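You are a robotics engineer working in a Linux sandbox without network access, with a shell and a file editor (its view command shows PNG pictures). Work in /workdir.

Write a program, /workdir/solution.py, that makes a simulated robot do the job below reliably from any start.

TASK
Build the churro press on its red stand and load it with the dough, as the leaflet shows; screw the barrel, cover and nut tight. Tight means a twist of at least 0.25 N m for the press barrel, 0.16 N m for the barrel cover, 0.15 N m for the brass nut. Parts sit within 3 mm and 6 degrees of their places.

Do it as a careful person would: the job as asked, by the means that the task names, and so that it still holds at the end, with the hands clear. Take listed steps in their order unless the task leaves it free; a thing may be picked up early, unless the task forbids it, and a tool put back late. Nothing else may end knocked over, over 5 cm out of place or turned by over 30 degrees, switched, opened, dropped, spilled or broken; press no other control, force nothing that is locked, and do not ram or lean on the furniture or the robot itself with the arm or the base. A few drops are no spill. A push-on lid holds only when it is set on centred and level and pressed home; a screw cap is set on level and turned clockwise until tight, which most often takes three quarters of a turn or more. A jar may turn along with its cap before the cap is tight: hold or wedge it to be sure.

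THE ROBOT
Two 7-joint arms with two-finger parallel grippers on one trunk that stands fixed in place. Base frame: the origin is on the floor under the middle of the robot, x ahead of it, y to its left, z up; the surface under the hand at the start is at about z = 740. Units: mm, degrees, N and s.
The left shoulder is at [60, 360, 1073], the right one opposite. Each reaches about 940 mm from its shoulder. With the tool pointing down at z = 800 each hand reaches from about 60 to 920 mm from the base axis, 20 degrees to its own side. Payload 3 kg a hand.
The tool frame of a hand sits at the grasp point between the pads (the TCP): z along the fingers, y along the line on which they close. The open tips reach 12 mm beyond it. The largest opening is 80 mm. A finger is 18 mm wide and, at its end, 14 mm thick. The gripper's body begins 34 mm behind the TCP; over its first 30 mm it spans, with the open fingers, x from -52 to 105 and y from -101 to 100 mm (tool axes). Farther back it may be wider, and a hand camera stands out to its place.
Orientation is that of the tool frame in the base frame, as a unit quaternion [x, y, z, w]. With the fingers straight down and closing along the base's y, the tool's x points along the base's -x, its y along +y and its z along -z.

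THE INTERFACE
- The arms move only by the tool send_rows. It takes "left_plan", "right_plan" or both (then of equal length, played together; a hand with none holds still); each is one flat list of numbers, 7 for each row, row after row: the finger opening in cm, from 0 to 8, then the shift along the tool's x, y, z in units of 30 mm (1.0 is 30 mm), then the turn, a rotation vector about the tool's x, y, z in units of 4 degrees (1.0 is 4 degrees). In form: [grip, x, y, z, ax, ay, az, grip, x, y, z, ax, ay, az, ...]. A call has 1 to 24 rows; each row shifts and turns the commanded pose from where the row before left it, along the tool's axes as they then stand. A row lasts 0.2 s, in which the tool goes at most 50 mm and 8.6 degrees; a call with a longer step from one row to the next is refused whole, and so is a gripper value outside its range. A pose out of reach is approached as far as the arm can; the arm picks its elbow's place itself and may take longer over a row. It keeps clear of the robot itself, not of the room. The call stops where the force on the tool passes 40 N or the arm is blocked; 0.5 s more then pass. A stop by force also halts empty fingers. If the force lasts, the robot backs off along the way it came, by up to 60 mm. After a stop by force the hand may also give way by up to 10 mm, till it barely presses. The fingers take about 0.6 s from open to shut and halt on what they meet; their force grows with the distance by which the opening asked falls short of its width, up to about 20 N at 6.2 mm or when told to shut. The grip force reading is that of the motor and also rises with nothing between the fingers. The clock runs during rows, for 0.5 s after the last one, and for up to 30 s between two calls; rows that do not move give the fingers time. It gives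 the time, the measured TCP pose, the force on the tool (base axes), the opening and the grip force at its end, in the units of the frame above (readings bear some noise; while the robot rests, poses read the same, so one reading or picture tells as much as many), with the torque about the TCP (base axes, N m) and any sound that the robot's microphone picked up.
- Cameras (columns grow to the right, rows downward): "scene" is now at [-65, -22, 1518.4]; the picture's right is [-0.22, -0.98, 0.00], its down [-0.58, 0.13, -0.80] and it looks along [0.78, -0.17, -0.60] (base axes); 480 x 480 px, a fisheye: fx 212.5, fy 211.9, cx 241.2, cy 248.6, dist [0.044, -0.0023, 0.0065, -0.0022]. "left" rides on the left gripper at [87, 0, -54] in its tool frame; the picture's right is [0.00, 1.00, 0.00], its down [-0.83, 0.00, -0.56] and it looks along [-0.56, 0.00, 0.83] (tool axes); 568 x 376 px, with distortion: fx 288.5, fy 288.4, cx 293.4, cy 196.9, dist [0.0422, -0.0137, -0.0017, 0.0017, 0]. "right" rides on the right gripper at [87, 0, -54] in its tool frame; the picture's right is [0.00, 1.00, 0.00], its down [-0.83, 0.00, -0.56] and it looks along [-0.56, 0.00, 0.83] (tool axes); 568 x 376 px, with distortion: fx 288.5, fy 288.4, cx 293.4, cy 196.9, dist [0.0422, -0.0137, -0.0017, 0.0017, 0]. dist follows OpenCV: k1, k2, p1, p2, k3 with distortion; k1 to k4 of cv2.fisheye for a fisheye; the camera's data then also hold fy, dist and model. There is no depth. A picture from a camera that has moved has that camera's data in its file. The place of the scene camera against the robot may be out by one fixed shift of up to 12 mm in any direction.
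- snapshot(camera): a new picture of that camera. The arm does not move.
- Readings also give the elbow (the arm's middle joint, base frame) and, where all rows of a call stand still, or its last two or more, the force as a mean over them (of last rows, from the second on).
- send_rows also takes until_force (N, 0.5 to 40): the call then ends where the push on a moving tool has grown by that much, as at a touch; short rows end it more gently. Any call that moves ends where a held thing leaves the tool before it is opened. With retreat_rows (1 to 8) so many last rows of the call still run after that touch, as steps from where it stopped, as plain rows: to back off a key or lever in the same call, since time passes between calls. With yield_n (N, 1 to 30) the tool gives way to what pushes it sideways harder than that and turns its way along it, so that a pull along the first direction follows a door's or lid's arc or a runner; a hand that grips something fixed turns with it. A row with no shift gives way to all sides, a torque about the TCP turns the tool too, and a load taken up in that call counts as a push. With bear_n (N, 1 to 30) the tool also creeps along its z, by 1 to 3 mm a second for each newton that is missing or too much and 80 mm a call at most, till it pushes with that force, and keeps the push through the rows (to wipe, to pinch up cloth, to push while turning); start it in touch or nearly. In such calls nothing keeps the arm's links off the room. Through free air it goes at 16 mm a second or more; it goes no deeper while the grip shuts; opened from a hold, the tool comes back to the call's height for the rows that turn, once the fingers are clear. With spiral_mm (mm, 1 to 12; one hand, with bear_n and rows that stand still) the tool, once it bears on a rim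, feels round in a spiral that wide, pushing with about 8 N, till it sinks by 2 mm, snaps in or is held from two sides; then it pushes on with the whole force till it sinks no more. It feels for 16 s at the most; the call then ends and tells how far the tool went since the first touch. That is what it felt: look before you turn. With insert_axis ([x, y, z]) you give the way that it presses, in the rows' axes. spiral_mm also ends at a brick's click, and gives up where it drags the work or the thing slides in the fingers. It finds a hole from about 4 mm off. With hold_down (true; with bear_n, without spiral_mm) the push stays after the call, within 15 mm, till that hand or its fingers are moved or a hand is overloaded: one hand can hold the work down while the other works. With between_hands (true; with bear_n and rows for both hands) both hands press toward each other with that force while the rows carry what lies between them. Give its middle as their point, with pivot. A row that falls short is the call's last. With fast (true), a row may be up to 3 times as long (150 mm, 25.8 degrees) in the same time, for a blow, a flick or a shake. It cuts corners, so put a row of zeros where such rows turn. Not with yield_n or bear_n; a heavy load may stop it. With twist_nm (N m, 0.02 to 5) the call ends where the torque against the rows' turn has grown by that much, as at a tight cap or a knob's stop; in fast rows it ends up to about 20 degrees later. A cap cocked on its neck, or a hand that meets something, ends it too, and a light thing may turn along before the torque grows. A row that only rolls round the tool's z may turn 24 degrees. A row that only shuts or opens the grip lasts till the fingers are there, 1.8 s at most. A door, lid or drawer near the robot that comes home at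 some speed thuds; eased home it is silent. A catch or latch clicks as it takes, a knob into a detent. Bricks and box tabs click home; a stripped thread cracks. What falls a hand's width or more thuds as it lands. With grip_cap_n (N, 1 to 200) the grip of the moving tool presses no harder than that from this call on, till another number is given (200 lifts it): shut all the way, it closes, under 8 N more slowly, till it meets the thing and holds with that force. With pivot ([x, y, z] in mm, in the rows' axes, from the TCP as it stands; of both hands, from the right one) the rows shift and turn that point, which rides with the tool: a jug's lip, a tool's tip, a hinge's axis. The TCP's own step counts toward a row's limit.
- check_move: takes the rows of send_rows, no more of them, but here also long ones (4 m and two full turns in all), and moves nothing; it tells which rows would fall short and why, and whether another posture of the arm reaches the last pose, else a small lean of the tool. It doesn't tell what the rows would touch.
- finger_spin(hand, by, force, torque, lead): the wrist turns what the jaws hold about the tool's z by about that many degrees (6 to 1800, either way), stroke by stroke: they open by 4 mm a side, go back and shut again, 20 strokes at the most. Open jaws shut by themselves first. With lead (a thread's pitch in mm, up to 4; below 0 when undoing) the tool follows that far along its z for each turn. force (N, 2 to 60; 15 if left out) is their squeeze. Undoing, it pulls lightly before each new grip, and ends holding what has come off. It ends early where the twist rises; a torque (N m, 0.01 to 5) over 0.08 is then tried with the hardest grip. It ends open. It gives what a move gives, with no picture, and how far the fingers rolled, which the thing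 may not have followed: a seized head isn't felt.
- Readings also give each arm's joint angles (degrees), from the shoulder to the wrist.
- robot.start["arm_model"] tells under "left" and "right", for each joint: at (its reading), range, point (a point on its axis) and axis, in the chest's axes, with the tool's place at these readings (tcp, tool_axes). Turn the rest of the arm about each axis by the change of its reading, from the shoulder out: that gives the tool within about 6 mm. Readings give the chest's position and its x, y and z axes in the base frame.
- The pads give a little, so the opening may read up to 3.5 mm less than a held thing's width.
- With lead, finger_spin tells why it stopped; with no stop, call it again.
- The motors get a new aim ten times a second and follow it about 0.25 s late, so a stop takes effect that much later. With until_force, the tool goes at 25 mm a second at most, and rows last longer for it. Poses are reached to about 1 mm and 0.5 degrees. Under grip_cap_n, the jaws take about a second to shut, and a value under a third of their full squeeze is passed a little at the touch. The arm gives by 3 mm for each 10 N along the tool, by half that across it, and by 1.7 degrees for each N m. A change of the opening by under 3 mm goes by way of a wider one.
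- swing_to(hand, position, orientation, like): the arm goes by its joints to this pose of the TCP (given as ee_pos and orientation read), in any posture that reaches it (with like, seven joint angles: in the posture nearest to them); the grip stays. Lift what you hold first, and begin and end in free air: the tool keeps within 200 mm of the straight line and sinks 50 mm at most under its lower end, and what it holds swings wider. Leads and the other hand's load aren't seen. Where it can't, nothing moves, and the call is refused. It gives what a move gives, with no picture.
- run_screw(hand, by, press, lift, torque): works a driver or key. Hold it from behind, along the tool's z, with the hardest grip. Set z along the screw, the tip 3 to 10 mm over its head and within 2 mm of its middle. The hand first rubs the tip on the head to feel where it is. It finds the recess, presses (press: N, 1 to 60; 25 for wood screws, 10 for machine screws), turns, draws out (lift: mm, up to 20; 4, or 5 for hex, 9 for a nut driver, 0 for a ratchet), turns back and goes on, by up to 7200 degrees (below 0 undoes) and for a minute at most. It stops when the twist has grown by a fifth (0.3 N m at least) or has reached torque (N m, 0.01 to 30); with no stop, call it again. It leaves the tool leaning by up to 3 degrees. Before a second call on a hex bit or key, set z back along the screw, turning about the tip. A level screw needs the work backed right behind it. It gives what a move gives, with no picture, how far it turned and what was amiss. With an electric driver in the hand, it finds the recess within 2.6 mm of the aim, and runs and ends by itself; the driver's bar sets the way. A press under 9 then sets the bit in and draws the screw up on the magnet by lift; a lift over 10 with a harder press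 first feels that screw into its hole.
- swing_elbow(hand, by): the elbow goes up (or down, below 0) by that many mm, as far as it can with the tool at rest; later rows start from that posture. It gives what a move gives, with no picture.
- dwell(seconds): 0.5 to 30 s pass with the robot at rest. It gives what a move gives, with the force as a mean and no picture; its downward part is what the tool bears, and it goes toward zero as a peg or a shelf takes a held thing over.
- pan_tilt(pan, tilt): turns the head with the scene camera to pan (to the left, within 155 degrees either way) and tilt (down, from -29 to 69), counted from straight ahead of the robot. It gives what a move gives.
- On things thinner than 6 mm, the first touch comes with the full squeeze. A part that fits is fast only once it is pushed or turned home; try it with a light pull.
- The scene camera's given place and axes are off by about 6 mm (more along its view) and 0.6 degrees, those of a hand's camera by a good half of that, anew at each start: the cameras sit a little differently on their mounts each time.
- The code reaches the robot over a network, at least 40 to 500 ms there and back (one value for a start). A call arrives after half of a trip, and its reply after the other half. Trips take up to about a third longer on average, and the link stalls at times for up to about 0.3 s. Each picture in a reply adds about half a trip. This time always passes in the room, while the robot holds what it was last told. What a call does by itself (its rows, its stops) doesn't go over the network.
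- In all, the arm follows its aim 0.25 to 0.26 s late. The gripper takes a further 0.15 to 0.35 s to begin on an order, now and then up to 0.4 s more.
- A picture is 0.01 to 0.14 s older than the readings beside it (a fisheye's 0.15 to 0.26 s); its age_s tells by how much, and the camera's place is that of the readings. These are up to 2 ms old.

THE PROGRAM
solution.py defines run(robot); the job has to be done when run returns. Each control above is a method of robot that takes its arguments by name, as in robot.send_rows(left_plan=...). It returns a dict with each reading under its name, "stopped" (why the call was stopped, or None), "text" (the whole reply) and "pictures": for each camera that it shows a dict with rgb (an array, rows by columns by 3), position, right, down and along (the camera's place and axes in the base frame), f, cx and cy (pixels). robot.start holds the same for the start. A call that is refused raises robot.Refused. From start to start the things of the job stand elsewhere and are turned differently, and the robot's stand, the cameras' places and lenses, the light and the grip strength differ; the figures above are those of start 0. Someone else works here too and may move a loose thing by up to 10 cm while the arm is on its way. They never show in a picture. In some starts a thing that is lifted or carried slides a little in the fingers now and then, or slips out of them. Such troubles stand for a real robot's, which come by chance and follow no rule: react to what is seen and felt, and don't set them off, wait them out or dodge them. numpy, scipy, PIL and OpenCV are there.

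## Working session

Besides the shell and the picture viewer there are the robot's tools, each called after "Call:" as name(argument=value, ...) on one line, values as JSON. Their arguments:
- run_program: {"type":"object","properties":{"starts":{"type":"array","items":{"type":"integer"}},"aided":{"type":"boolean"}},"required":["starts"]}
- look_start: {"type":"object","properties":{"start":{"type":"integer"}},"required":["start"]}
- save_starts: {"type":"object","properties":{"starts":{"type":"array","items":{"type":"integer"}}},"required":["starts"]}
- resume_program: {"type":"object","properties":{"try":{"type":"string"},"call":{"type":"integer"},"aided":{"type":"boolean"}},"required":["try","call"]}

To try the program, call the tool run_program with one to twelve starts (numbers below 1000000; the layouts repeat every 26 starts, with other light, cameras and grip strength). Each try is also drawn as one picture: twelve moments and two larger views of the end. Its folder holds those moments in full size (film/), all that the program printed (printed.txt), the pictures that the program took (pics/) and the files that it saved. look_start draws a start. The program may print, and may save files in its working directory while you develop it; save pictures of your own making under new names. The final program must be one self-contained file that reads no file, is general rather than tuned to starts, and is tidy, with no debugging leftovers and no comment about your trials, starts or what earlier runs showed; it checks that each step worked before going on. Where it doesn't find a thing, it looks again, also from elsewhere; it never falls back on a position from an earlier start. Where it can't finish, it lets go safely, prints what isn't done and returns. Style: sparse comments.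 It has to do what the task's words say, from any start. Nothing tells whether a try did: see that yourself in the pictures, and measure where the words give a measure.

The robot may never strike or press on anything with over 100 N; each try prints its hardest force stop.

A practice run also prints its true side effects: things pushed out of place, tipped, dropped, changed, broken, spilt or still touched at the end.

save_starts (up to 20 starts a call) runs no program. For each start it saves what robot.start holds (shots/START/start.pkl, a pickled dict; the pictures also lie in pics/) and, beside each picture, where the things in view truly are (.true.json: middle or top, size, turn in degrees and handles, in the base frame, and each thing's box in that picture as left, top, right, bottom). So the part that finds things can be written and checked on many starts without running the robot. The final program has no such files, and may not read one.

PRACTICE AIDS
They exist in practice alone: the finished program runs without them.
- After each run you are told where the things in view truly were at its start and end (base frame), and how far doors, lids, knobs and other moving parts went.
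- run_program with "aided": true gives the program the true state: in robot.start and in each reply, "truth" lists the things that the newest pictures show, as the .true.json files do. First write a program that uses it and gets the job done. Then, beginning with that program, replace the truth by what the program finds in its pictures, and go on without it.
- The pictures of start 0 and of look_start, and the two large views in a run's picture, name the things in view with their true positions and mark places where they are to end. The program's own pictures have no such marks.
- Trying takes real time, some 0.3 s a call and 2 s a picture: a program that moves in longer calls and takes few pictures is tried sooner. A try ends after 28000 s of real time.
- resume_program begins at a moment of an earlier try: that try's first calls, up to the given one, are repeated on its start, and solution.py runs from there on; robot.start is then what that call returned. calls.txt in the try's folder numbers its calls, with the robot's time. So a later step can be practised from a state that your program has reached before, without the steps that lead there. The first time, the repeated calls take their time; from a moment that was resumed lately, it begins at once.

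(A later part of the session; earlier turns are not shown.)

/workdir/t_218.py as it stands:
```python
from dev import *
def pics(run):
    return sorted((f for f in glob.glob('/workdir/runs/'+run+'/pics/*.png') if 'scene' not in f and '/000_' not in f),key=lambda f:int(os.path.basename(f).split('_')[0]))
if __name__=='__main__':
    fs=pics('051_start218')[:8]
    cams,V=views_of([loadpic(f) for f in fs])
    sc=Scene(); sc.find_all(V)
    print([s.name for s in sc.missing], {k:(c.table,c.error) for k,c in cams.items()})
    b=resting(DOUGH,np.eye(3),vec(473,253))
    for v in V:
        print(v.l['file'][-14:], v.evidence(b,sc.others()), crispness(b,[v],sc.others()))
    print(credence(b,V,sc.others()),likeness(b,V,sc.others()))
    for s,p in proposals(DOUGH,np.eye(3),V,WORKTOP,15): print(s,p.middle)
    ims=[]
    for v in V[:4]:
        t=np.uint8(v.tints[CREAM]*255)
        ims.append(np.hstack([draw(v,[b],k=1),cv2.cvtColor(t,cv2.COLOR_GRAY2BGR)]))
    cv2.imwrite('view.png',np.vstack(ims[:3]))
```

Call:
run_program(starts=[232,233,234,235,236,237,238,239,240,241,242,243])

```text
start 232: the program ran to its end; ended at 987 s after 483 calls; force stops 0; side effects: none; picture: runs/057_start232/film.png
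truly, at the start (base frame, mm): press stand middle [558.0, -16.0, 772.0], turned -86.0 degrees; nozzle collar middle [604.0, 267.0, 753.0], turned 66.0 degrees; star nozzle middle [510.0, 144.0, 747.0], turned 56.0 degrees; sealing ring middle [428.0, 322.0, 743.0], turned 64.0 degrees; dough roll middle [772.0, 268.0, 781.0], turned -139.0 degrees; press plunger middle [685.0, 41.0, 808.0], turned 148.0 degrees; wooden handle middle [671.0, -302.0, 747.0], turned 122.0 degrees; press barrel middle [695.0, 473.0, 797.0], turned -167.0 degrees; barrel cover middle [775.0, -22.0, 752.0], turned -33.0 degrees; brass nut middle [764.0, -419.0, 750.0], turned -78.0 degrees; dough board middle [765.0, 313.0, 746.0], turned -88.0 degrees
truly, at the end (base frame, mm): press stand middle [558.0, -16.0, 772.0], turned -86.0 degrees; nozzle collar middle [558.0, -15.0, 799.0], turned -87.0 degrees; sealing ring middle [559.0, -16.0, 801.0], turned 64.0 degrees; press plunger middle [559.0, -15.0, 948.0], turned -175.0 degrees; wooden handle middle [559.0, -15.0, 995.0], turned -87.0 degrees; press barrel middle [558.0, -15.0, 861.0], turned -76.0 degrees; barrel cover middle [558.0, -15.0, 921.0], turned -28.0 degrees; brass nut middle [559.0, -15.0, 1011.0], turned -62.0 degrees
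sealing ring: the sealing ring slipped out of the fingers
press barrel: tight at 0.41 N m
plunger: the plunger slipped out of the fingers
barrel cover: tight at 0.55 N m
brass nut: tight at 0.20 N m
brass nut: tight at 0.27 N m
The press is built, loaded and screwed tight.

start 233: the program ran to its end; ended at 973 s after 410 calls; force stops 0; side effects: none; picture: runs/057_start233/film.png
truly, at the start (base frame, mm): press stand middle [661.0, -92.0, 772.0], turned -91.0 degrees; nozzle collar middle [452.0, 204.0, 753.0], turned -18.0 degrees; star nozzle middle [573.0, 83.0, 747.0], turned -95.0 degrees; sealing ring middle [514.0, -61.0, 743.0], turned 163.0 degrees; dough roll middle [715.0, 230.0, 769.0], turned 27.0 degrees; press plunger middle [452.0, -367.0, 808.0], turned 97.0 degrees; wooden handle middle [512.0, -152.0, 747.0], turned 23.0 degrees; press barrel middle [673.0, -240.0, 797.0], turned -139.0 degrees; barrel cover middle [558.0, -268.0, 752.0], turned 7.0 degrees; brass nut middle [596.0, -632.0, 750.0], turned 58.0 degrees; dough board middle [710.0, 120.0, 746.0], turned -90.0 degrees
truly, at the end (base frame, mm): press stand middle [661.0, -92.0, 772.0], turned -91.0 degrees; nozzle collar middle [661.0, -92.0, 799.0], turned -91.0 degrees; sealing ring middle [661.0, -92.0, 801.0], turned 102.0 degrees; press plunger middle [661.0, -92.0, 948.0], turned 1.0 degrees; wooden handle middle [661.0, -92.0, 995.0], turned -92.0 degrees; press barrel middle [661.0, -92.0, 861.0], turned 57.0 degrees; barrel cover middle [661.0, -92.0, 921.0], turned 178.0 degrees; brass nut middle [661.0, -92.0, 1011.0], turned -16.0 degrees
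press barrel: tight at 0.52 N m
barrel cover: tight at 0.57 N m
brass nut: tight at 0.20 N m
brass nut: tight at 0.22 N m
The press is built, loaded and screwed tight.

start 234: the program ran to its end; ended at 845 s after 409 calls; force stops 0; side effects: none; picture: runs/057_start234/film.png
truly, at the start (base frame, mm): press stand middle [740.0, -176.0, 772.0], turned 143.0 degrees; nozzle collar middle [586.0, -191.0, 753.0], turned 84.0 degrees; star nozzle middle [666.0, -11.0, 747.0], turned -59.0 degrees; sealing ring middle [334.0, 160.0, 743.0], turned 57.0 degrees; dough roll middle [477.0, 207.0, 769.0], turned 79.0 degrees; press plunger middle [780.0, -17.0, 808.0], turned 139.0 degrees; wooden handle middle [665.0, -430.0, 747.0], turned -21.0 degrees; press barrel middle [581.0, 455.0, 797.0], turned -177.0 degrees; barrel cover middle [542.0, 74.0, 752.0], turned -20.0 degrees; brass nut middle [498.0, -150.0, 750.0], turned -156.0 degrees; dough board middle [660.0, 220.0, 746.0], turned -90.0 degrees; churro press leaflet middle [960.0, -74.0, 873.0], turned -90.0 degrees
truly, at the end (base frame, mm): press stand middle [740.0, -175.0, 772.0], turned 143.0 degrees; nozzle collar middle [739.0, -175.0, 799.0], turned 142.0 degrees; sealing ring middle [740.0, -175.0, 801.0], turned 96.0 degrees; press plunger middle [739.0, -175.0, 948.0], turned 141.0 degrees; wooden handle middle [738.0, -175.0, 995.0], turned -37.0 degrees; press barrel middle [739.0, -175.0, 861.0], turned -18.0 degrees; barrel cover middle [739.0, -175.0, 921.0], turned 159.0 degrees; brass nut middle [739.0, -175.0, 1011.0], turned 150.0 degrees
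press barrel: tight at 0.64 N m
barrel cover: tight at 0.36 N m
brass nut: tight at 0.18 N m
brass nut: tight at 0.20 N m
The press is built, loaded and screwed tight.

start 235: the program ran to its end; ended at 919 s after 461 calls; force stops 0; side effects: none; picture: runs/057_start235/film.png
truly, at the start (base frame, mm): press stand middle [695.0, -27.0, 772.0], turned 174.0 degrees; nozzle collar middle [492.0, 180.0, 753.0], turned -107.0 degrees; star nozzle middle [552.0, 52.0, 747.0], turned -163.0 degrees; sealing ring middle [580.0, 375.0, 743.0], turned 47.0 degrees; dough roll middle [692.0, 319.0, 781.0], turned 40.0 degrees; press plunger middle [730.0, -382.0, 808.0], turned -10.0 degrees; wooden handle middle [721.0, -134.0, 747.0], turned 176.0 degrees; press barrel middle [654.0, 121.0, 797.0], turned -72.0 degrees; barrel cover middle [567.0, -224.0, 752.0], turned 127.0 degrees; dough board middle [709.0, 288.0, 746.0], turned -97.0 degrees
truly, at the end (base frame, mm): press stand middle [695.0, -27.0, 772.0], turned 174.0 degrees; nozzle collar middle [695.0, -27.0, 799.0], turned -6.0 degrees; sealing ring middle [696.0, -28.0, 801.0], turned 46.0 degrees; press plunger middle [695.0, -28.0, 948.0], turned -5.0 degrees; wooden handle middle [695.0, -28.0, 995.0], turned 175.0 degrees; press barrel middle [695.0, -27.0, 861.0], turned 137.0 degrees; barrel cover middle [695.0, -27.0, 921.0], turned -75.0 degrees; brass nut middle [695.0, -28.0, 1011.0], turned 96.0 degrees
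press barrel: tight at 0.42 N m
barrel cover: tight at 0.45 N m
brass nut: tight at 0.18 N m
brass nut: tight at 0.22 N m
The press is built, loaded and screwed tight.

start 236: the program ran to its end; ended at 1038 s after 520 calls; force stops 0; side effects: none; picture: runs/057_start236/film.png
truly, at the start (base frame, mm): press stand middle [487.0, -185.0, 772.0], turned 78.0 degrees; nozzle collar middle [664.0, 4.0, 753.0], turned 7.0 degrees; star nozzle middle [547.0, 36.0, 747.0], turned 123.0 degrees; sealing ring middle [568.0, 174.0, 743.0], turned 164.0 degrees; dough roll middle [540.0, -44.0, 769.0], turned 31.0 degrees; press plunger middle [800.0, 9.0, 808.0], turned 107.0 degrees; wooden handle middle [632.0, -288.0, 747.0], turned 141.0 degrees; press barrel middle [748.0, -189.0, 797.0], turned 154.0 degrees; barrel cover middle [688.0, -511.0, 752.0], turned -67.0 degrees; brass nut middle [511.0, -312.0, 750.0], turned 46.0 degrees
truly, at the end (base frame, mm): press stand middle [487.0, -185.0, 772.0], turned 78.0 degrees; nozzle collar middle [487.0, -184.0, 799.0], turned 77.0 degrees; sealing ring middle [488.0, -185.0, 801.0], turned 163.0 degrees; press plunger middle [487.0, -184.0, 948.0], turned -103.0 degrees; wooden handle middle [487.0, -184.0, 995.0], turned 77.0 degrees; press barrel middle [487.0, -184.0, 861.0], turned -127.0 degrees; barrel cover middle [487.0, -184.0, 921.0], turned 20.0 degrees; brass nut middle [487.0, -184.0, 1011.0], turned -83.0 degrees
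star nozzle: the star nozzle slipped out of the fingers
press barrel: tight at 0.50 N m
barrel cover: tight at 0.34 N m
handle: the handle slipped out of the fingers
brass nut: tight at 0.18 N m
The press is built, loaded and screwed tight.

start 237: the program ran to its end; ended at 982 s after 497 calls; force stops 0; side effects: none; picture: runs/057_start237/film.png
truly, at the start (base frame, mm): press stand middle [532.0, -123.0, 772.0], turned -94.0 degrees; nozzle collar middle [562.0, 78.0, 753.0], turned 177.0 degrees; star nozzle middle [619.0, 313.0, 747.0], turned -3.0 degrees; sealing ring middle [428.0, 65.0, 743.0], turned -172.0 degrees; dough roll middle [611.0, 384.0, 769.0], turned 29.0 degrees; press plunger middle [734.0, -74.0, 808.0], turned -135.0 degrees; wooden handle middle [449.0, -364.0, 747.0], turned 31.0 degrees; press barrel middle [767.0, 50.0, 797.0], turned -8.0 degrees; barrel cover middle [733.0, -385.0, 752.0], turned 155.0 degrees; brass nut middle [657.0, -284.0, 750.0], turned -7.0 degrees; dough board middle [710.0, 220.0, 746.0], turned -90.0 degrees
truly, at the end (base frame, mm): press stand middle [532.0, -123.0, 772.0], turned -94.0 degrees; nozzle collar middle [532.0, -123.0, 799.0], turned -95.0 degrees; sealing ring middle [532.0, -124.0, 801.0], turned -168.0 degrees; press plunger middle [532.0, -124.0, 948.0], turned 85.0 degrees; wooden handle middle [532.0, -124.0, 995.0], turned 84.0 degrees; press barrel middle [532.0, -123.0, 861.0], turned 135.0 degrees; barrel cover middle [532.0, -123.0, 921.0], turned 47.0 degrees; brass nut middle [532.0, -124.0, 1011.0], turned -36.0 degrees
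nozzle collar: the nozzle collar has shifted in the fingers
nozzle collar: the nozzle collar has shifted in the fingers
nozzle collar: the nozzle collar has shifted in the fingers
press barrel: tight at 0.46 N m
plunger: the plunger slipped out of the fingers
barrel cover: tight at 0.75 N m
brass nut: the brass nut slipped out of the fingers
brass nut: tight at 0.19 N m
brass nut: tight at 0.24 N m
The press is built, loaded and screwed tight.

start 238: the program ran to its end; ended at 889 s after 468 calls; force stops 0; side effects: none; picture: runs/057_start238/film.png
truly, at the start (base frame, mm): press stand middle [676.0, -67.0, 772.0], turned -91.0 degrees; nozzle collar middle [796.0, 100.0, 753.0], turned 17.0 degrees; star nozzle middle [784.0, -39.0, 747.0], turned -64.0 degrees; sealing ring middle [602.0, 199.0, 743.0], turned -19.0 degrees; dough roll middle [626.0, 244.0, 769.0], turned -46.0 degrees; press plunger middle [540.0, -139.0, 808.0], turned 124.0 degrees; wooden handle middle [756.0, -248.0, 747.0], turned -113.0 degrees; press barrel middle [533.0, -45.0, 797.0], turned 138.0 degrees; barrel cover middle [543.0, 63.0, 752.0], turned 157.0 degrees; brass nut middle [490.0, -338.0, 750.0], turned -48.0 degrees; dough board middle [710.0, 220.0, 746.0], turned -90.0 degrees
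truly, at the end (base frame, mm): press stand middle [676.0, -67.0, 772.0], turned -91.0 degrees; nozzle collar middle [676.0, -68.0, 799.0], turned 88.0 degrees; sealing ring middle [675.0, -68.0, 801.0], turned -105.0 degrees; press plunger middle [676.0, -68.0, 948.0], turned 178.0 degrees; wooden handle middle [676.0, -68.0, 995.0], turned 88.0 degrees; press barrel middle [676.0, -68.0, 861.0], turned -162.0 degrees; barrel cover middle [676.0, -67.0, 921.0], turned -153.0 degrees; brass nut middle [676.0, -68.0, 1011.0], turned -128.0 degrees
nozzle collar: the nozzle collar slipped out of the fingers
press barrel: tight at 0.41 N m
barrel cover: tight at 0.58 N m
brass nut: tight at 0.18 N m
brass nut: tight at 0.21 N m
The press is built, loaded and screwed tight.

start 239: the program ran to its end; ended at 959 s after 544 calls; force stops 0; side effects: none; picture: runs/057_start239/film.png
truly, at the start (base frame, mm): press stand middle [752.0, 11.0, 772.0], turned -114.0 degrees; nozzle collar middle [563.0, 102.0, 753.0], turned -50.0 degrees; star nozzle middle [405.0, 120.0, 747.0], turned 24.0 degrees; sealing ring middle [678.0, 478.0, 743.0], turned 143.0 degrees; dough roll middle [478.0, 444.0, 769.0], turned 53.0 degrees; press plunger middle [771.0, -138.0, 808.0], turned 116.0 degrees; wooden handle middle [714.0, -285.0, 747.0], turned -59.0 degrees; press barrel middle [546.0, 293.0, 797.0], turned 64.0 degrees; barrel cover middle [512.0, -142.0, 752.0], turned 33.0 degrees; brass nut middle [656.0, -380.0, 750.0], turned 11.0 degrees; dough board middle [660.0, 320.0, 746.0], turned -90.0 degrees
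truly, at the end (base frame, mm): press stand middle [752.0, 11.0, 772.0], turned -114.0 degrees; nozzle collar middle [752.0, 11.0, 799.0], turned -115.0 degrees; sealing ring middle [753.0, 12.0, 801.0], turned 134.0 degrees; wooden handle middle [753.0, 10.0, 995.0], turned -116.0 degrees; press barrel middle [752.0, 11.0, 861.0], turned -160.0 degrees; barrel cover middle [752.0, 11.0, 921.0], turned 48.0 degrees; brass nut middle [753.0, 11.0, 1011.0], turned -131.0 degrees
press barrel: tight at 0.40 N m
barrel cover: tight at 0.35 N m
brass nut: tight at 0.18 N m
brass nut: tight at 0.19 N m
The press is built, loaded and screwed tight.

start 240: the program ran to its end; ended at 909 s after 469 calls; force stops 0; side effects: none; picture: runs/057_start240/film.png
truly, at the start (base frame, mm): press stand middle [759.0, 72.0, 772.0], turned 177.0 degrees; nozzle collar middle [476.0, 243.0, 753.0], turned 24.0 degrees; star nozzle middle [481.0, 11.0, 747.0], turned -157.0 degrees; sealing ring middle [472.0, 381.0, 743.0], turned 54.0 degrees; dough roll middle [603.0, 441.0, 769.0], turned 65.0 degrees; press plunger middle [765.0, -63.0, 808.0], turned 69.0 degrees; wooden handle middle [580.0, -239.0, 747.0], turned -166.0 degrees; press barrel middle [826.0, 375.0, 797.0], turned 169.0 degrees; barrel cover middle [564.0, 0.0, 752.0], turned -114.0 degrees; brass nut middle [711.0, -290.0, 750.0], turned 42.0 degrees; dough board middle [710.0, 320.0, 746.0], turned -90.0 degrees
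truly, at the end (base frame, mm): press stand middle [759.0, 72.0, 772.0], turned 177.0 degrees; nozzle collar middle [758.0, 72.0, 799.0], turned -4.0 degrees; sealing ring middle [758.0, 72.0, 801.0], turned 58.0 degrees; wooden handle middle [759.0, 71.0, 995.0], turned -3.0 degrees; press barrel middle [758.0, 72.0, 861.0], turned -146.0 degrees; barrel cover middle [758.0, 72.0, 921.0], turned -134.0 degrees; brass nut middle [759.0, 72.0, 1011.0], turned -95.0 degrees
press barrel: tight at 0.45 N m
barrel cover: tight at 0.32 N m
brass nut: the brass nut does not go into its place
brass nut: tight at 0.19 N m
brass nut: tight at 0.21 N m
The press is built, loaded and screwed tight.

start 241: the program ran to its end; ended at 900 s after 440 calls; force stops 0; side effects: none; picture: runs/057_start241/film.png
truly, at the start (base frame, mm): press stand middle [588.0, 21.0, 772.0], turned 53.0 degrees; nozzle collar middle [768.0, 2.0, 753.0], turned -112.0 degrees; star nozzle middle [756.0, 320.0, 747.0], turned 170.0 degrees; sealing ring middle [437.0, 198.0, 743.0], turned -9.0 degrees; dough roll middle [513.0, 276.0, 769.0], turned -71.0 degrees; press plunger middle [768.0, -203.0, 808.0], turned 179.0 degrees; wooden handle middle [474.0, -384.0, 747.0], turned 126.0 degrees; press barrel middle [537.0, 369.0, 797.0], turned -77.0 degrees; barrel cover middle [596.0, -309.0, 752.0], turned -109.0 degrees; brass nut middle [563.0, -192.0, 750.0], turned 41.0 degrees; dough board middle [710.0, 220.0, 746.0], turned -90.0 degrees
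truly, at the end (base frame, mm): press stand middle [588.0, 21.0, 772.0], turned 53.0 degrees; nozzle collar middle [589.0, 22.0, 799.0], turned -128.0 degrees; sealing ring middle [589.0, 22.0, 801.0], turned -15.0 degrees; wooden handle middle [588.0, 22.0, 995.0], turned -128.0 degrees; press barrel middle [589.0, 22.0, 861.0], turned -77.0 degrees; barrel cover middle [589.0, 22.0, 921.0], turned 72.0 degrees; brass nut middle [588.0, 22.0, 1011.0], turned 161.0 degrees
press barrel: tight at 0.71 N m
dough: the dough slipped out of the fingers
barrel cover: tight at 0.84 N m
brass nut: tight at 0.18 N m
brass nut: tight at 0.23 N m
The press is built, loaded and screwed tight.

start 242: the program ran to its end; ended at 1026 s after 559 calls; force stops 0; side effects: none; picture: runs/057_start242/film.png
truly, at the start (base frame, mm): press stand middle [722.0, 1.0, 772.0], turned 55.0 degrees; nozzle collar middle [580.0, 239.0, 753.0], turned -88.0 degrees; star nozzle middle [670.0, 160.0, 747.0], turned 86.0 degrees; dough roll middle [601.0, 361.0, 769.0], turned -107.0 degrees; press plunger middle [869.0, -192.0, 808.0], turned 12.0 degrees; wooden handle middle [574.0, -287.0, 747.0], turned -87.0 degrees; press barrel middle [499.0, -6.0, 797.0], turned -118.0 degrees; barrel cover middle [481.0, 133.0, 752.0], turned 42.0 degrees; brass nut middle [693.0, -185.0, 750.0], turned 83.0 degrees; dough board middle [710.0, 320.0, 746.0], turned -90.0 degrees; churro press leaflet middle [952.0, 107.0, 873.0], turned -92.0 degrees
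truly, at the end (base frame, mm): press stand middle [722.0, 1.0, 772.0], turned 55.0 degrees; nozzle collar middle [721.0, 1.0, 799.0], turned -125.0 degrees; sealing ring middle [721.0, 1.0, 801.0], turned 31.0 degrees; wooden handle middle [721.0, 1.0, 995.0], turned -125.0 degrees; press barrel middle [721.0, 1.0, 861.0], turned 90.0 degrees; barrel cover middle [721.0, 1.0, 921.0], turned 140.0 degrees; brass nut middle [721.0, 1.0, 1011.0], turned -156.0 degrees
press barrel: tight at 0.49 N m
barrel cover: tight at 0.57 N m
brass nut: the brass nut slipped out of the fingers
brass nut: tight at 0.18 N m
brass nut: tight at 0.21 N m
The press is built, loaded and screwed tight.

start 243: the program ran to its end; ended at 844 s after 407 calls; force stops 0; side effects: none; picture: runs/057_start243/film.png
truly, at the start (base frame, mm): press stand middle [526.0, -89.0, 772.0], turned -135.0 degrees; nozzle collar middle [558.0, 194.0, 753.0], turned 80.0 degrees; star nozzle middle [792.0, 70.0, 747.0], turned 40.0 degrees; sealing ring middle [633.0, 412.0, 743.0], turned 2.0 degrees; dough roll middle [554.0, 367.0, 769.0], turned 153.0 degrees; press plunger middle [713.0, 5.0, 808.0], turned 149.0 degrees; wooden handle middle [709.0, -322.0, 747.0], turned -84.0 degrees; press barrel middle [697.0, 176.0, 797.0], turned 146.0 degrees; barrel cover middle [546.0, 69.0, 752.0], turned -161.0 degrees; brass nut middle [764.0, -279.0, 750.0], turned -35.0 degrees; dough board middle [760.0, 320.0, 746.0], turned -90.0 degrees
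truly, at the end (base frame, mm): press stand middle [526.0, -89.0, 772.0], turned -135.0 degrees; nozzle collar middle [526.0, -89.0, 799.0], turned 45.0 degrees; sealing ring middle [527.0, -89.0, 801.0], turned 3.0 degrees; press plunger middle [526.0, -88.0, 948.0], turned 46.0 degrees; wooden handle middle [525.0, -89.0, 995.0], turned -135.0 degrees; press barrel middle [526.0, -89.0, 861.0], turned -54.0 degrees; barrel cover middle [526.0, -89.0, 921.0], turned -96.0 degrees; brass nut middle [526.0, -88.0, 1011.0], turned 144.0 degrees
press barrel: tight at 0.46 N m
barrel cover: tight at 0.36 N m
brass nut: tight at 0.20 N m
brass nut: tight at 0.22 N m
The press is built, loaded and screwed tight.
```

```bash
cd /workdir && export OMP_NUM_THREADS=1 OPENBLAS_NUM_THREADS=1 && python t_ver.py 057 232,558,-15 233,661,-92 234,739,-175 235,695,-27 236,487,-184 237,532,-123 238,676,-68 239,752,11 240,758,72 241,589,22 242,721,1 243,526,-89 && python -c "
import cv2;im=cv2.imread('view.png');cv2.imwrite('view.png',cv2.resize(im,None,fx=.75,fy=.75,interpolation=cv2.INTER_AREA))"
```

```text
(no output)
```

View /workdir/view.png

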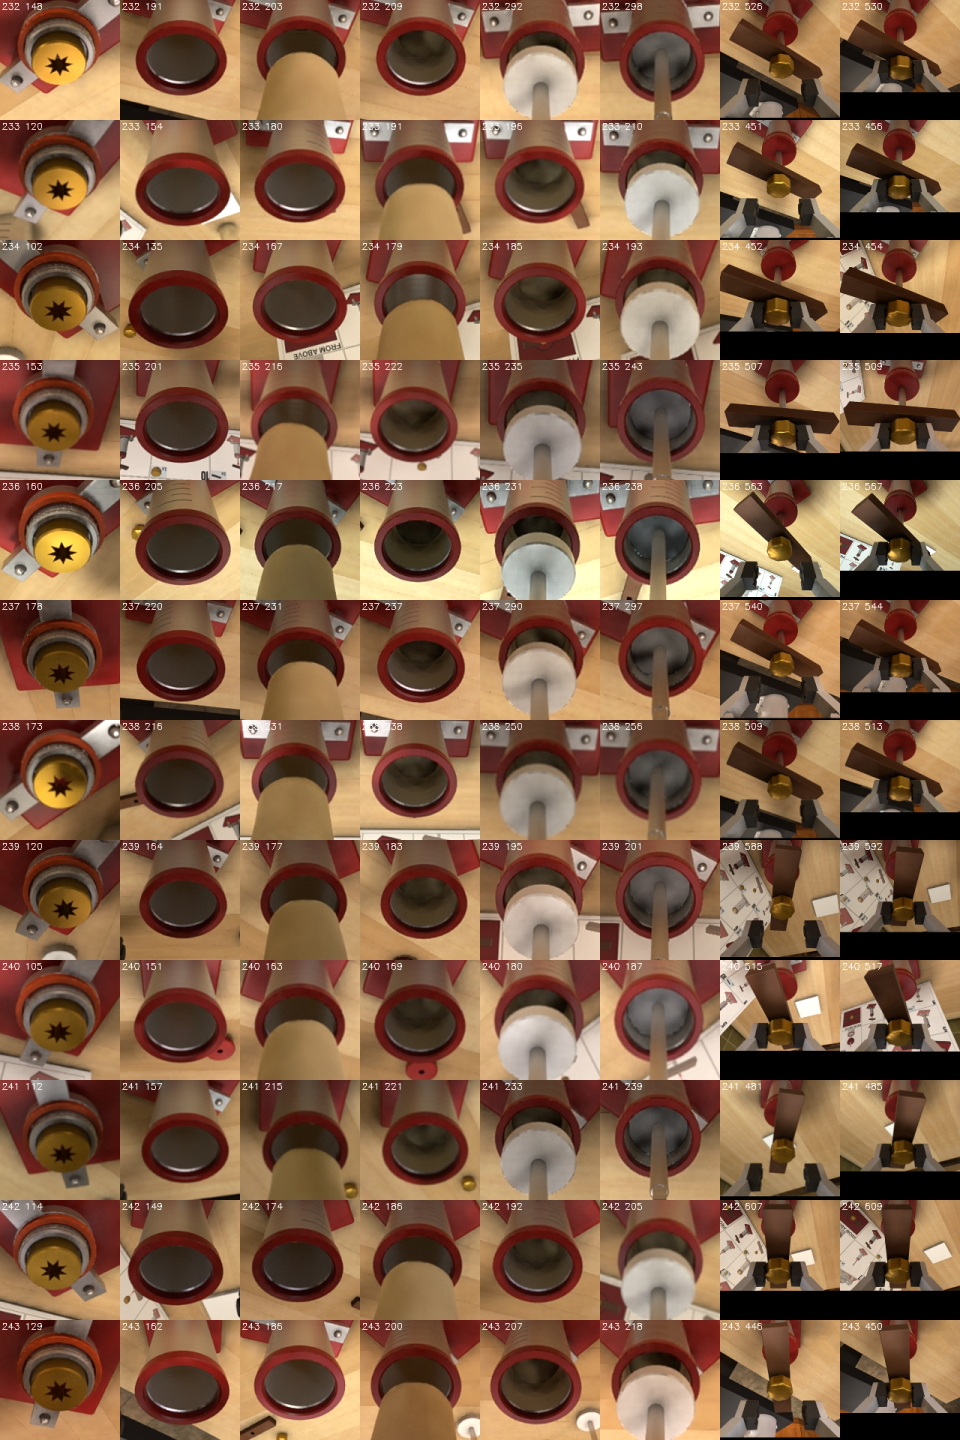

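```bash
cd /workdir && cat src/a_base.py && sed -n 120,215p src/b_shapes.py && python -m pyflakes solution.py 2>&1 | head; grep -n '#' solution.py | cut -c1-170
```

```text
"""Builds the churro press on its stand, following the ten steps of the leaflet."""
from collections import namedtuple
from functools import cache, cached_property
from itertools import product

import cv2
import numpy as np
from scipy import ndimage
from scipy.sparse.csgraph import dijkstra
from scipy.spatial import cKDTree
from scipy.spatial.transform import Rotation

TABLE = 740.0
UP = np.array([0.0, 0.0, 1.0])


class Trouble(Exception):
    """A step did not go as planned."""


def vec(*values):
    return np.hstack(values).astype(float)


def norm(v):
    return np.linalg.norm(v, axis=-1)


def unit(v):
    return v / (norm(v)[..., None] + 1e-12)


def wrap(angle, period=360.0):
    return (angle + period / 2) % period - period / 2


def turn(rotvec):
    return Rotation.from_rotvec(rotvec, degrees=True).as_matrix()


def rotvec(matrix):
    return Rotation.from_matrix(matrix).as_rotvec(degrees=True)


def about_z(angle):
    c, s = np.cos(np.radians(angle)), np.sin(np.radians(angle))
    return np.array([[c, -s, 0], [s, c, 0], [0, 0, 1]])


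def about_y(angle):
    c, s = np.cos(np.radians(angle)), np.sin(np.radians(angle))
    return np.array([[c, 0, s], [0, 1, 0], [-s, 0, c]])


def bearing(v):
    return float(np.degrees(np.arctan2(v[1], v[0])))


class Frame(namedtuple('Frame', 'pos rot')):
    def points(self, local):
        return local @ self.rot.T + self.pos

    def local(self, points):
        return (points - self.pos) @ self.rot

    def then(self, other):
        return Frame(self.points(other.pos), self.rot @ other.rot)

    def inverse(self):
        return Frame(-self.pos @ self.rot, self.rot.T)

    @property
    def yaw(self):
        return bearing(self.rot[:, 0])

    @property
    def lean(self):
        return float(np.degrees(np.arccos(np.clip(self.rot[2, 2], -1, 1))))


class Pose(namedtuple('Pose', 'pos yaw tilt', defaults=[0.0])):
    """A tool pose whose fingers close level. Yaw is not wrapped; a positive tilt raises the camera."""

    @property
    def frame(self):
        return Frame(self.pos, about_z(self.yaw) @ about_y(self.tilt + 180))

    def at(self, z):
        return self._replace(pos=vec(self.pos[:2], z))

    def shifted(self, shift):
        return self._replace(pos=self.pos + shift)

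    def raised(self, dz):
        return self.at(self.pos[2] + dz)

    def near(self, other, shift, angle):
        return norm(self.pos - other.pos) < shift and np.hypot(self.yaw - other.yaw, self.tilt - other.tilt) < angle

    def towards(self, other, t):
        return Pose(*(a + (b - a) * t for a, b in zip(self, other)))
    def distance(self, points):
        return np.min([s.distance(points) for s in self.solids], 0)


# mm a turn; N m that count as tight; N m that end a stroke; degrees a row; mm of the arm's flex that push it on
Thread = namedtuple('Thread', 'pitch twist stop speed push')


class Part(Shape):
    """A thing to mount. It is gripped with the fingertips `tips` above its underside, is set on
    `seat` above the table, and then drops or is screwed down by `sink`. One with a `heel` is
    gripped by that much of its underside if it lies upside down, and passed to the other hand."""

    def __init__(self, name, solids, tips, seat, sink=0.0, period=0, leans=(), heel=0, thread=None):
        super().__init__(name, solids, period, leans)
        self.tips, self.seat, self.sink, self.heel, self.thread = tips, seat, sink, heel, thread


class Body(namedtuple('Body', 'shape frame')):
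    @property
    def middle(self):
        return self.frame.points(UP * self.shape.height / 2)

    @property
    def cloud(self):
        return self.frame.points(self.shape.cloud)

    def moved(self, motion):
        return Body(self.shape, motion.then(self.frame))

    def shifted(self, shift):
        return Body(self.shape, Frame(self.frame.pos + shift, self.frame.rot))

    def distance(self, points):
        return self.shape.distance(self.frame.local(points))

    def edges(self, eye):
        flanks = [s.flanks(self.frame.local(eye), self.shape.step) for s in self.shape.solids]
        points, along, corners = stacked([self.shape.rims] + flanks)
        return self.frame.points(points), along @ self.frame.rot.T, corners @ self.frame.rot.T


def cast(bodies, eye, rays):
    """For each ray, how far it gets, the body that it meets and the colour there."""
    depth, owner, colour = np.full(len(rays), np.inf), np.full(len(rays), -1), np.full(len(rays), NOTHING)
    units = rays / norm(rays)[:, None]
    for number, body in enumerate(bodies):
        offset = body.middle - eye
        near = np.flatnonzero(offset @ offset - (units @ offset) ** 2 < body.shape.size ** 2)
        for solid in body.shape.solids if len(near) else []:
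            entry = solid.entry(body.frame.local(eye), rays[near] @ body.frame.rot)
            first = entry < depth[near]
            depth[near[first]], owner[near[first]], colour[near[first]] = entry[first], number, solid.colour
    return depth, owner, colour


STAND = Shape('stand', [block(RED, (-80, 80), (-60, 60), (0, 16), bevel=3)] + [
    tube(SHINY, *size, x=x) for x in (-50, 50) for size in ((18, 16, 46), (8, 46, 63))], 180)
COLLAR = Part('nozzle collar', [
    block(GREY, (-62, -28), (-11, 11), (0, 12)), block(GREY, (28, 62), (-11, 11), (0, 12)),
    tube(GREY, 60, 0, 12, 46), tube(GREY, 47.5, 1, 26, 37.5), tube(GREY, 40, 0, 22, 24),
    tube(SHINY, 9.6, 11.9, 12.1, x=-50, bevel=0), tube(SHINY, 9.6, 11.9, 12.1, x=50, bevel=0)],
    tips=13.5, seat=46, period=180, leans=[180], heel=9)
NOZZLE = Part('star nozzle', [tube(BRASS, 36, 0, 14, bevel=1)], tips=5.5, seat=68, leans=[90])
RING = Part('sealing ring', [tube(ORANGE, 59, 0, 6, 49.5)], tips=1.5, seat=58)
BARREL = Part('press barrel', [tube(SHINY, 58, 0, 107, 50), tube(RED, 62, 107, 114, 51)],
              tips=77, seat=70, sink=6, leans=[90], thread=Thread(2.0, 0.25, 0.33, 7.5, 2.5))
DOUGH = Part('dough', [tube(CREAM, 43, 0, 58, bevel=4)], tips=45, seat=135, sink=53, leans=[90])
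PLUNGER = Part('plunger', [tube(GREY, 47, 0, 12), tube(SHINY, 10, 12, 107), tube(SHINY, 8.5, 107, 120),
                           tube(SHINY, 6, 120, 135.5)], tips=104, seat=140, leans=[99])
COVER = Part('barrel cover', [tube(SHINY, 47, 0, 8, 11.5), tube(RED, 60, 8, 24, 11.5, bevel=1.5)],
             tips=10, seat=175, sink=6, leans=[90, 180], thread=Thread(2.0, 0.16, 0.25, 7.5, 2.5))
HANDLE = Part('handle', [block(BROWN, (-60, 60), (-12, 12), (0, 14), bevel=1),
                         block(BROWN, (-4.3, 4.3), (-4.3, 4.3), (13.9, 14.1), bevel=0)],
              tips=2, seat=248, period=180, leans=[90])
NUT = Part('brass nut', [tube(BRASS, 14, 0, 4, 6), tube(BRASS, 25.2, 4, 18, bevel=1)],
           tips=3.5, seat=267.8, sink=5.8, leans=[90, 180], thread=Thread(1.0, 0.15, 0.17, 18, 3.5))
STEPS = [COLLAR, NOZZLE, RING, BARREL, DOUGH, PLUNGER, COVER, HANDLE, NUT]

BOARD = Shape('dough board', [block(GREY, (-55, 55), (-50, 50), (0, 12))], 180)
LEAFLET = Shape('leaflet', [block(GREY, (0, 130), (-220, 220), (0, 300))], 360)
BACK_SHELF = Shape('back of the counter', [block(GREY, (945, 1000), (-720, 720), (TABLE, TABLE + 135))])
LEAFLET_FOOT = Shape('leaflet', [block(GREY, (0, 40), (-210, 210), (0, 1)),
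                                 block(SHINY, (40, 60), (-230, 230), (0, 1))], 360)


@cache
def fingers(opening):
    ranges = [((-9.5, 9.5), (-1, 15), (2, 12)), ((-9.5, 9.5), (-2, 19), (-10, 2)),
              ((-10, 10), (0, 29), (-22, -10)), ((-11, 11), (2, 40), (-34, -22))]
    return [block(HAND, x, side * (opening / 2 + np.array(y)), z) for x, y, z in ranges for side in (1, -1)]


PALM = [block(HAND, (-21, 21), (-104, 104), (-52, -34)), block(HAND, (-33, 33), (-104, 104), (-150, -52)),
        block(HAND, (-53, -30), (-20, 20), (-85, -44)), block(HAND, (30, 80), (-18, 18), (-102, -70)),
        block(HAND, (76, 113), (-24, 24), (-86, -48)), tube(HAND, 100, -270, -105)]
python3.13: No module named pyflakes
104:# ---------------------------------------------------------------- the shapes of things
225:# mm a turn; N m that count as tight; N m that end a stroke; degrees a row; mm of the arm's flex that push it on
319:# ---------------------------------------------------------------- seeing
562:# ---------------------------------------------------------------- finding things
739:        self.strays = set()  # parts that may have fallen over
919:# ---------------------------------------------------------------- the arms
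1181:# ---------------------------------------------------------------- planning
1361:                askew = abs(axis @ about_z(yaw)[:, int(steep)])  # the pads can squeeze out a slight lean only
1414:        slack = 2 if arm.load else 0  # a grip may have come out lower than planned
1570:# ---------------------------------------------------------------- the job
1576:SLIDE = 6.5  # a load that stops this little short of its seat has slid down in the fingers
1588:    # Getting about and looking
1698:    # Picking up and setting down
1791:    # Mounting
1871:    # Screwing
1988:        if tight:  # the pads slip on the nut, so it gains from being turned on
1996:    # Keeping going
```

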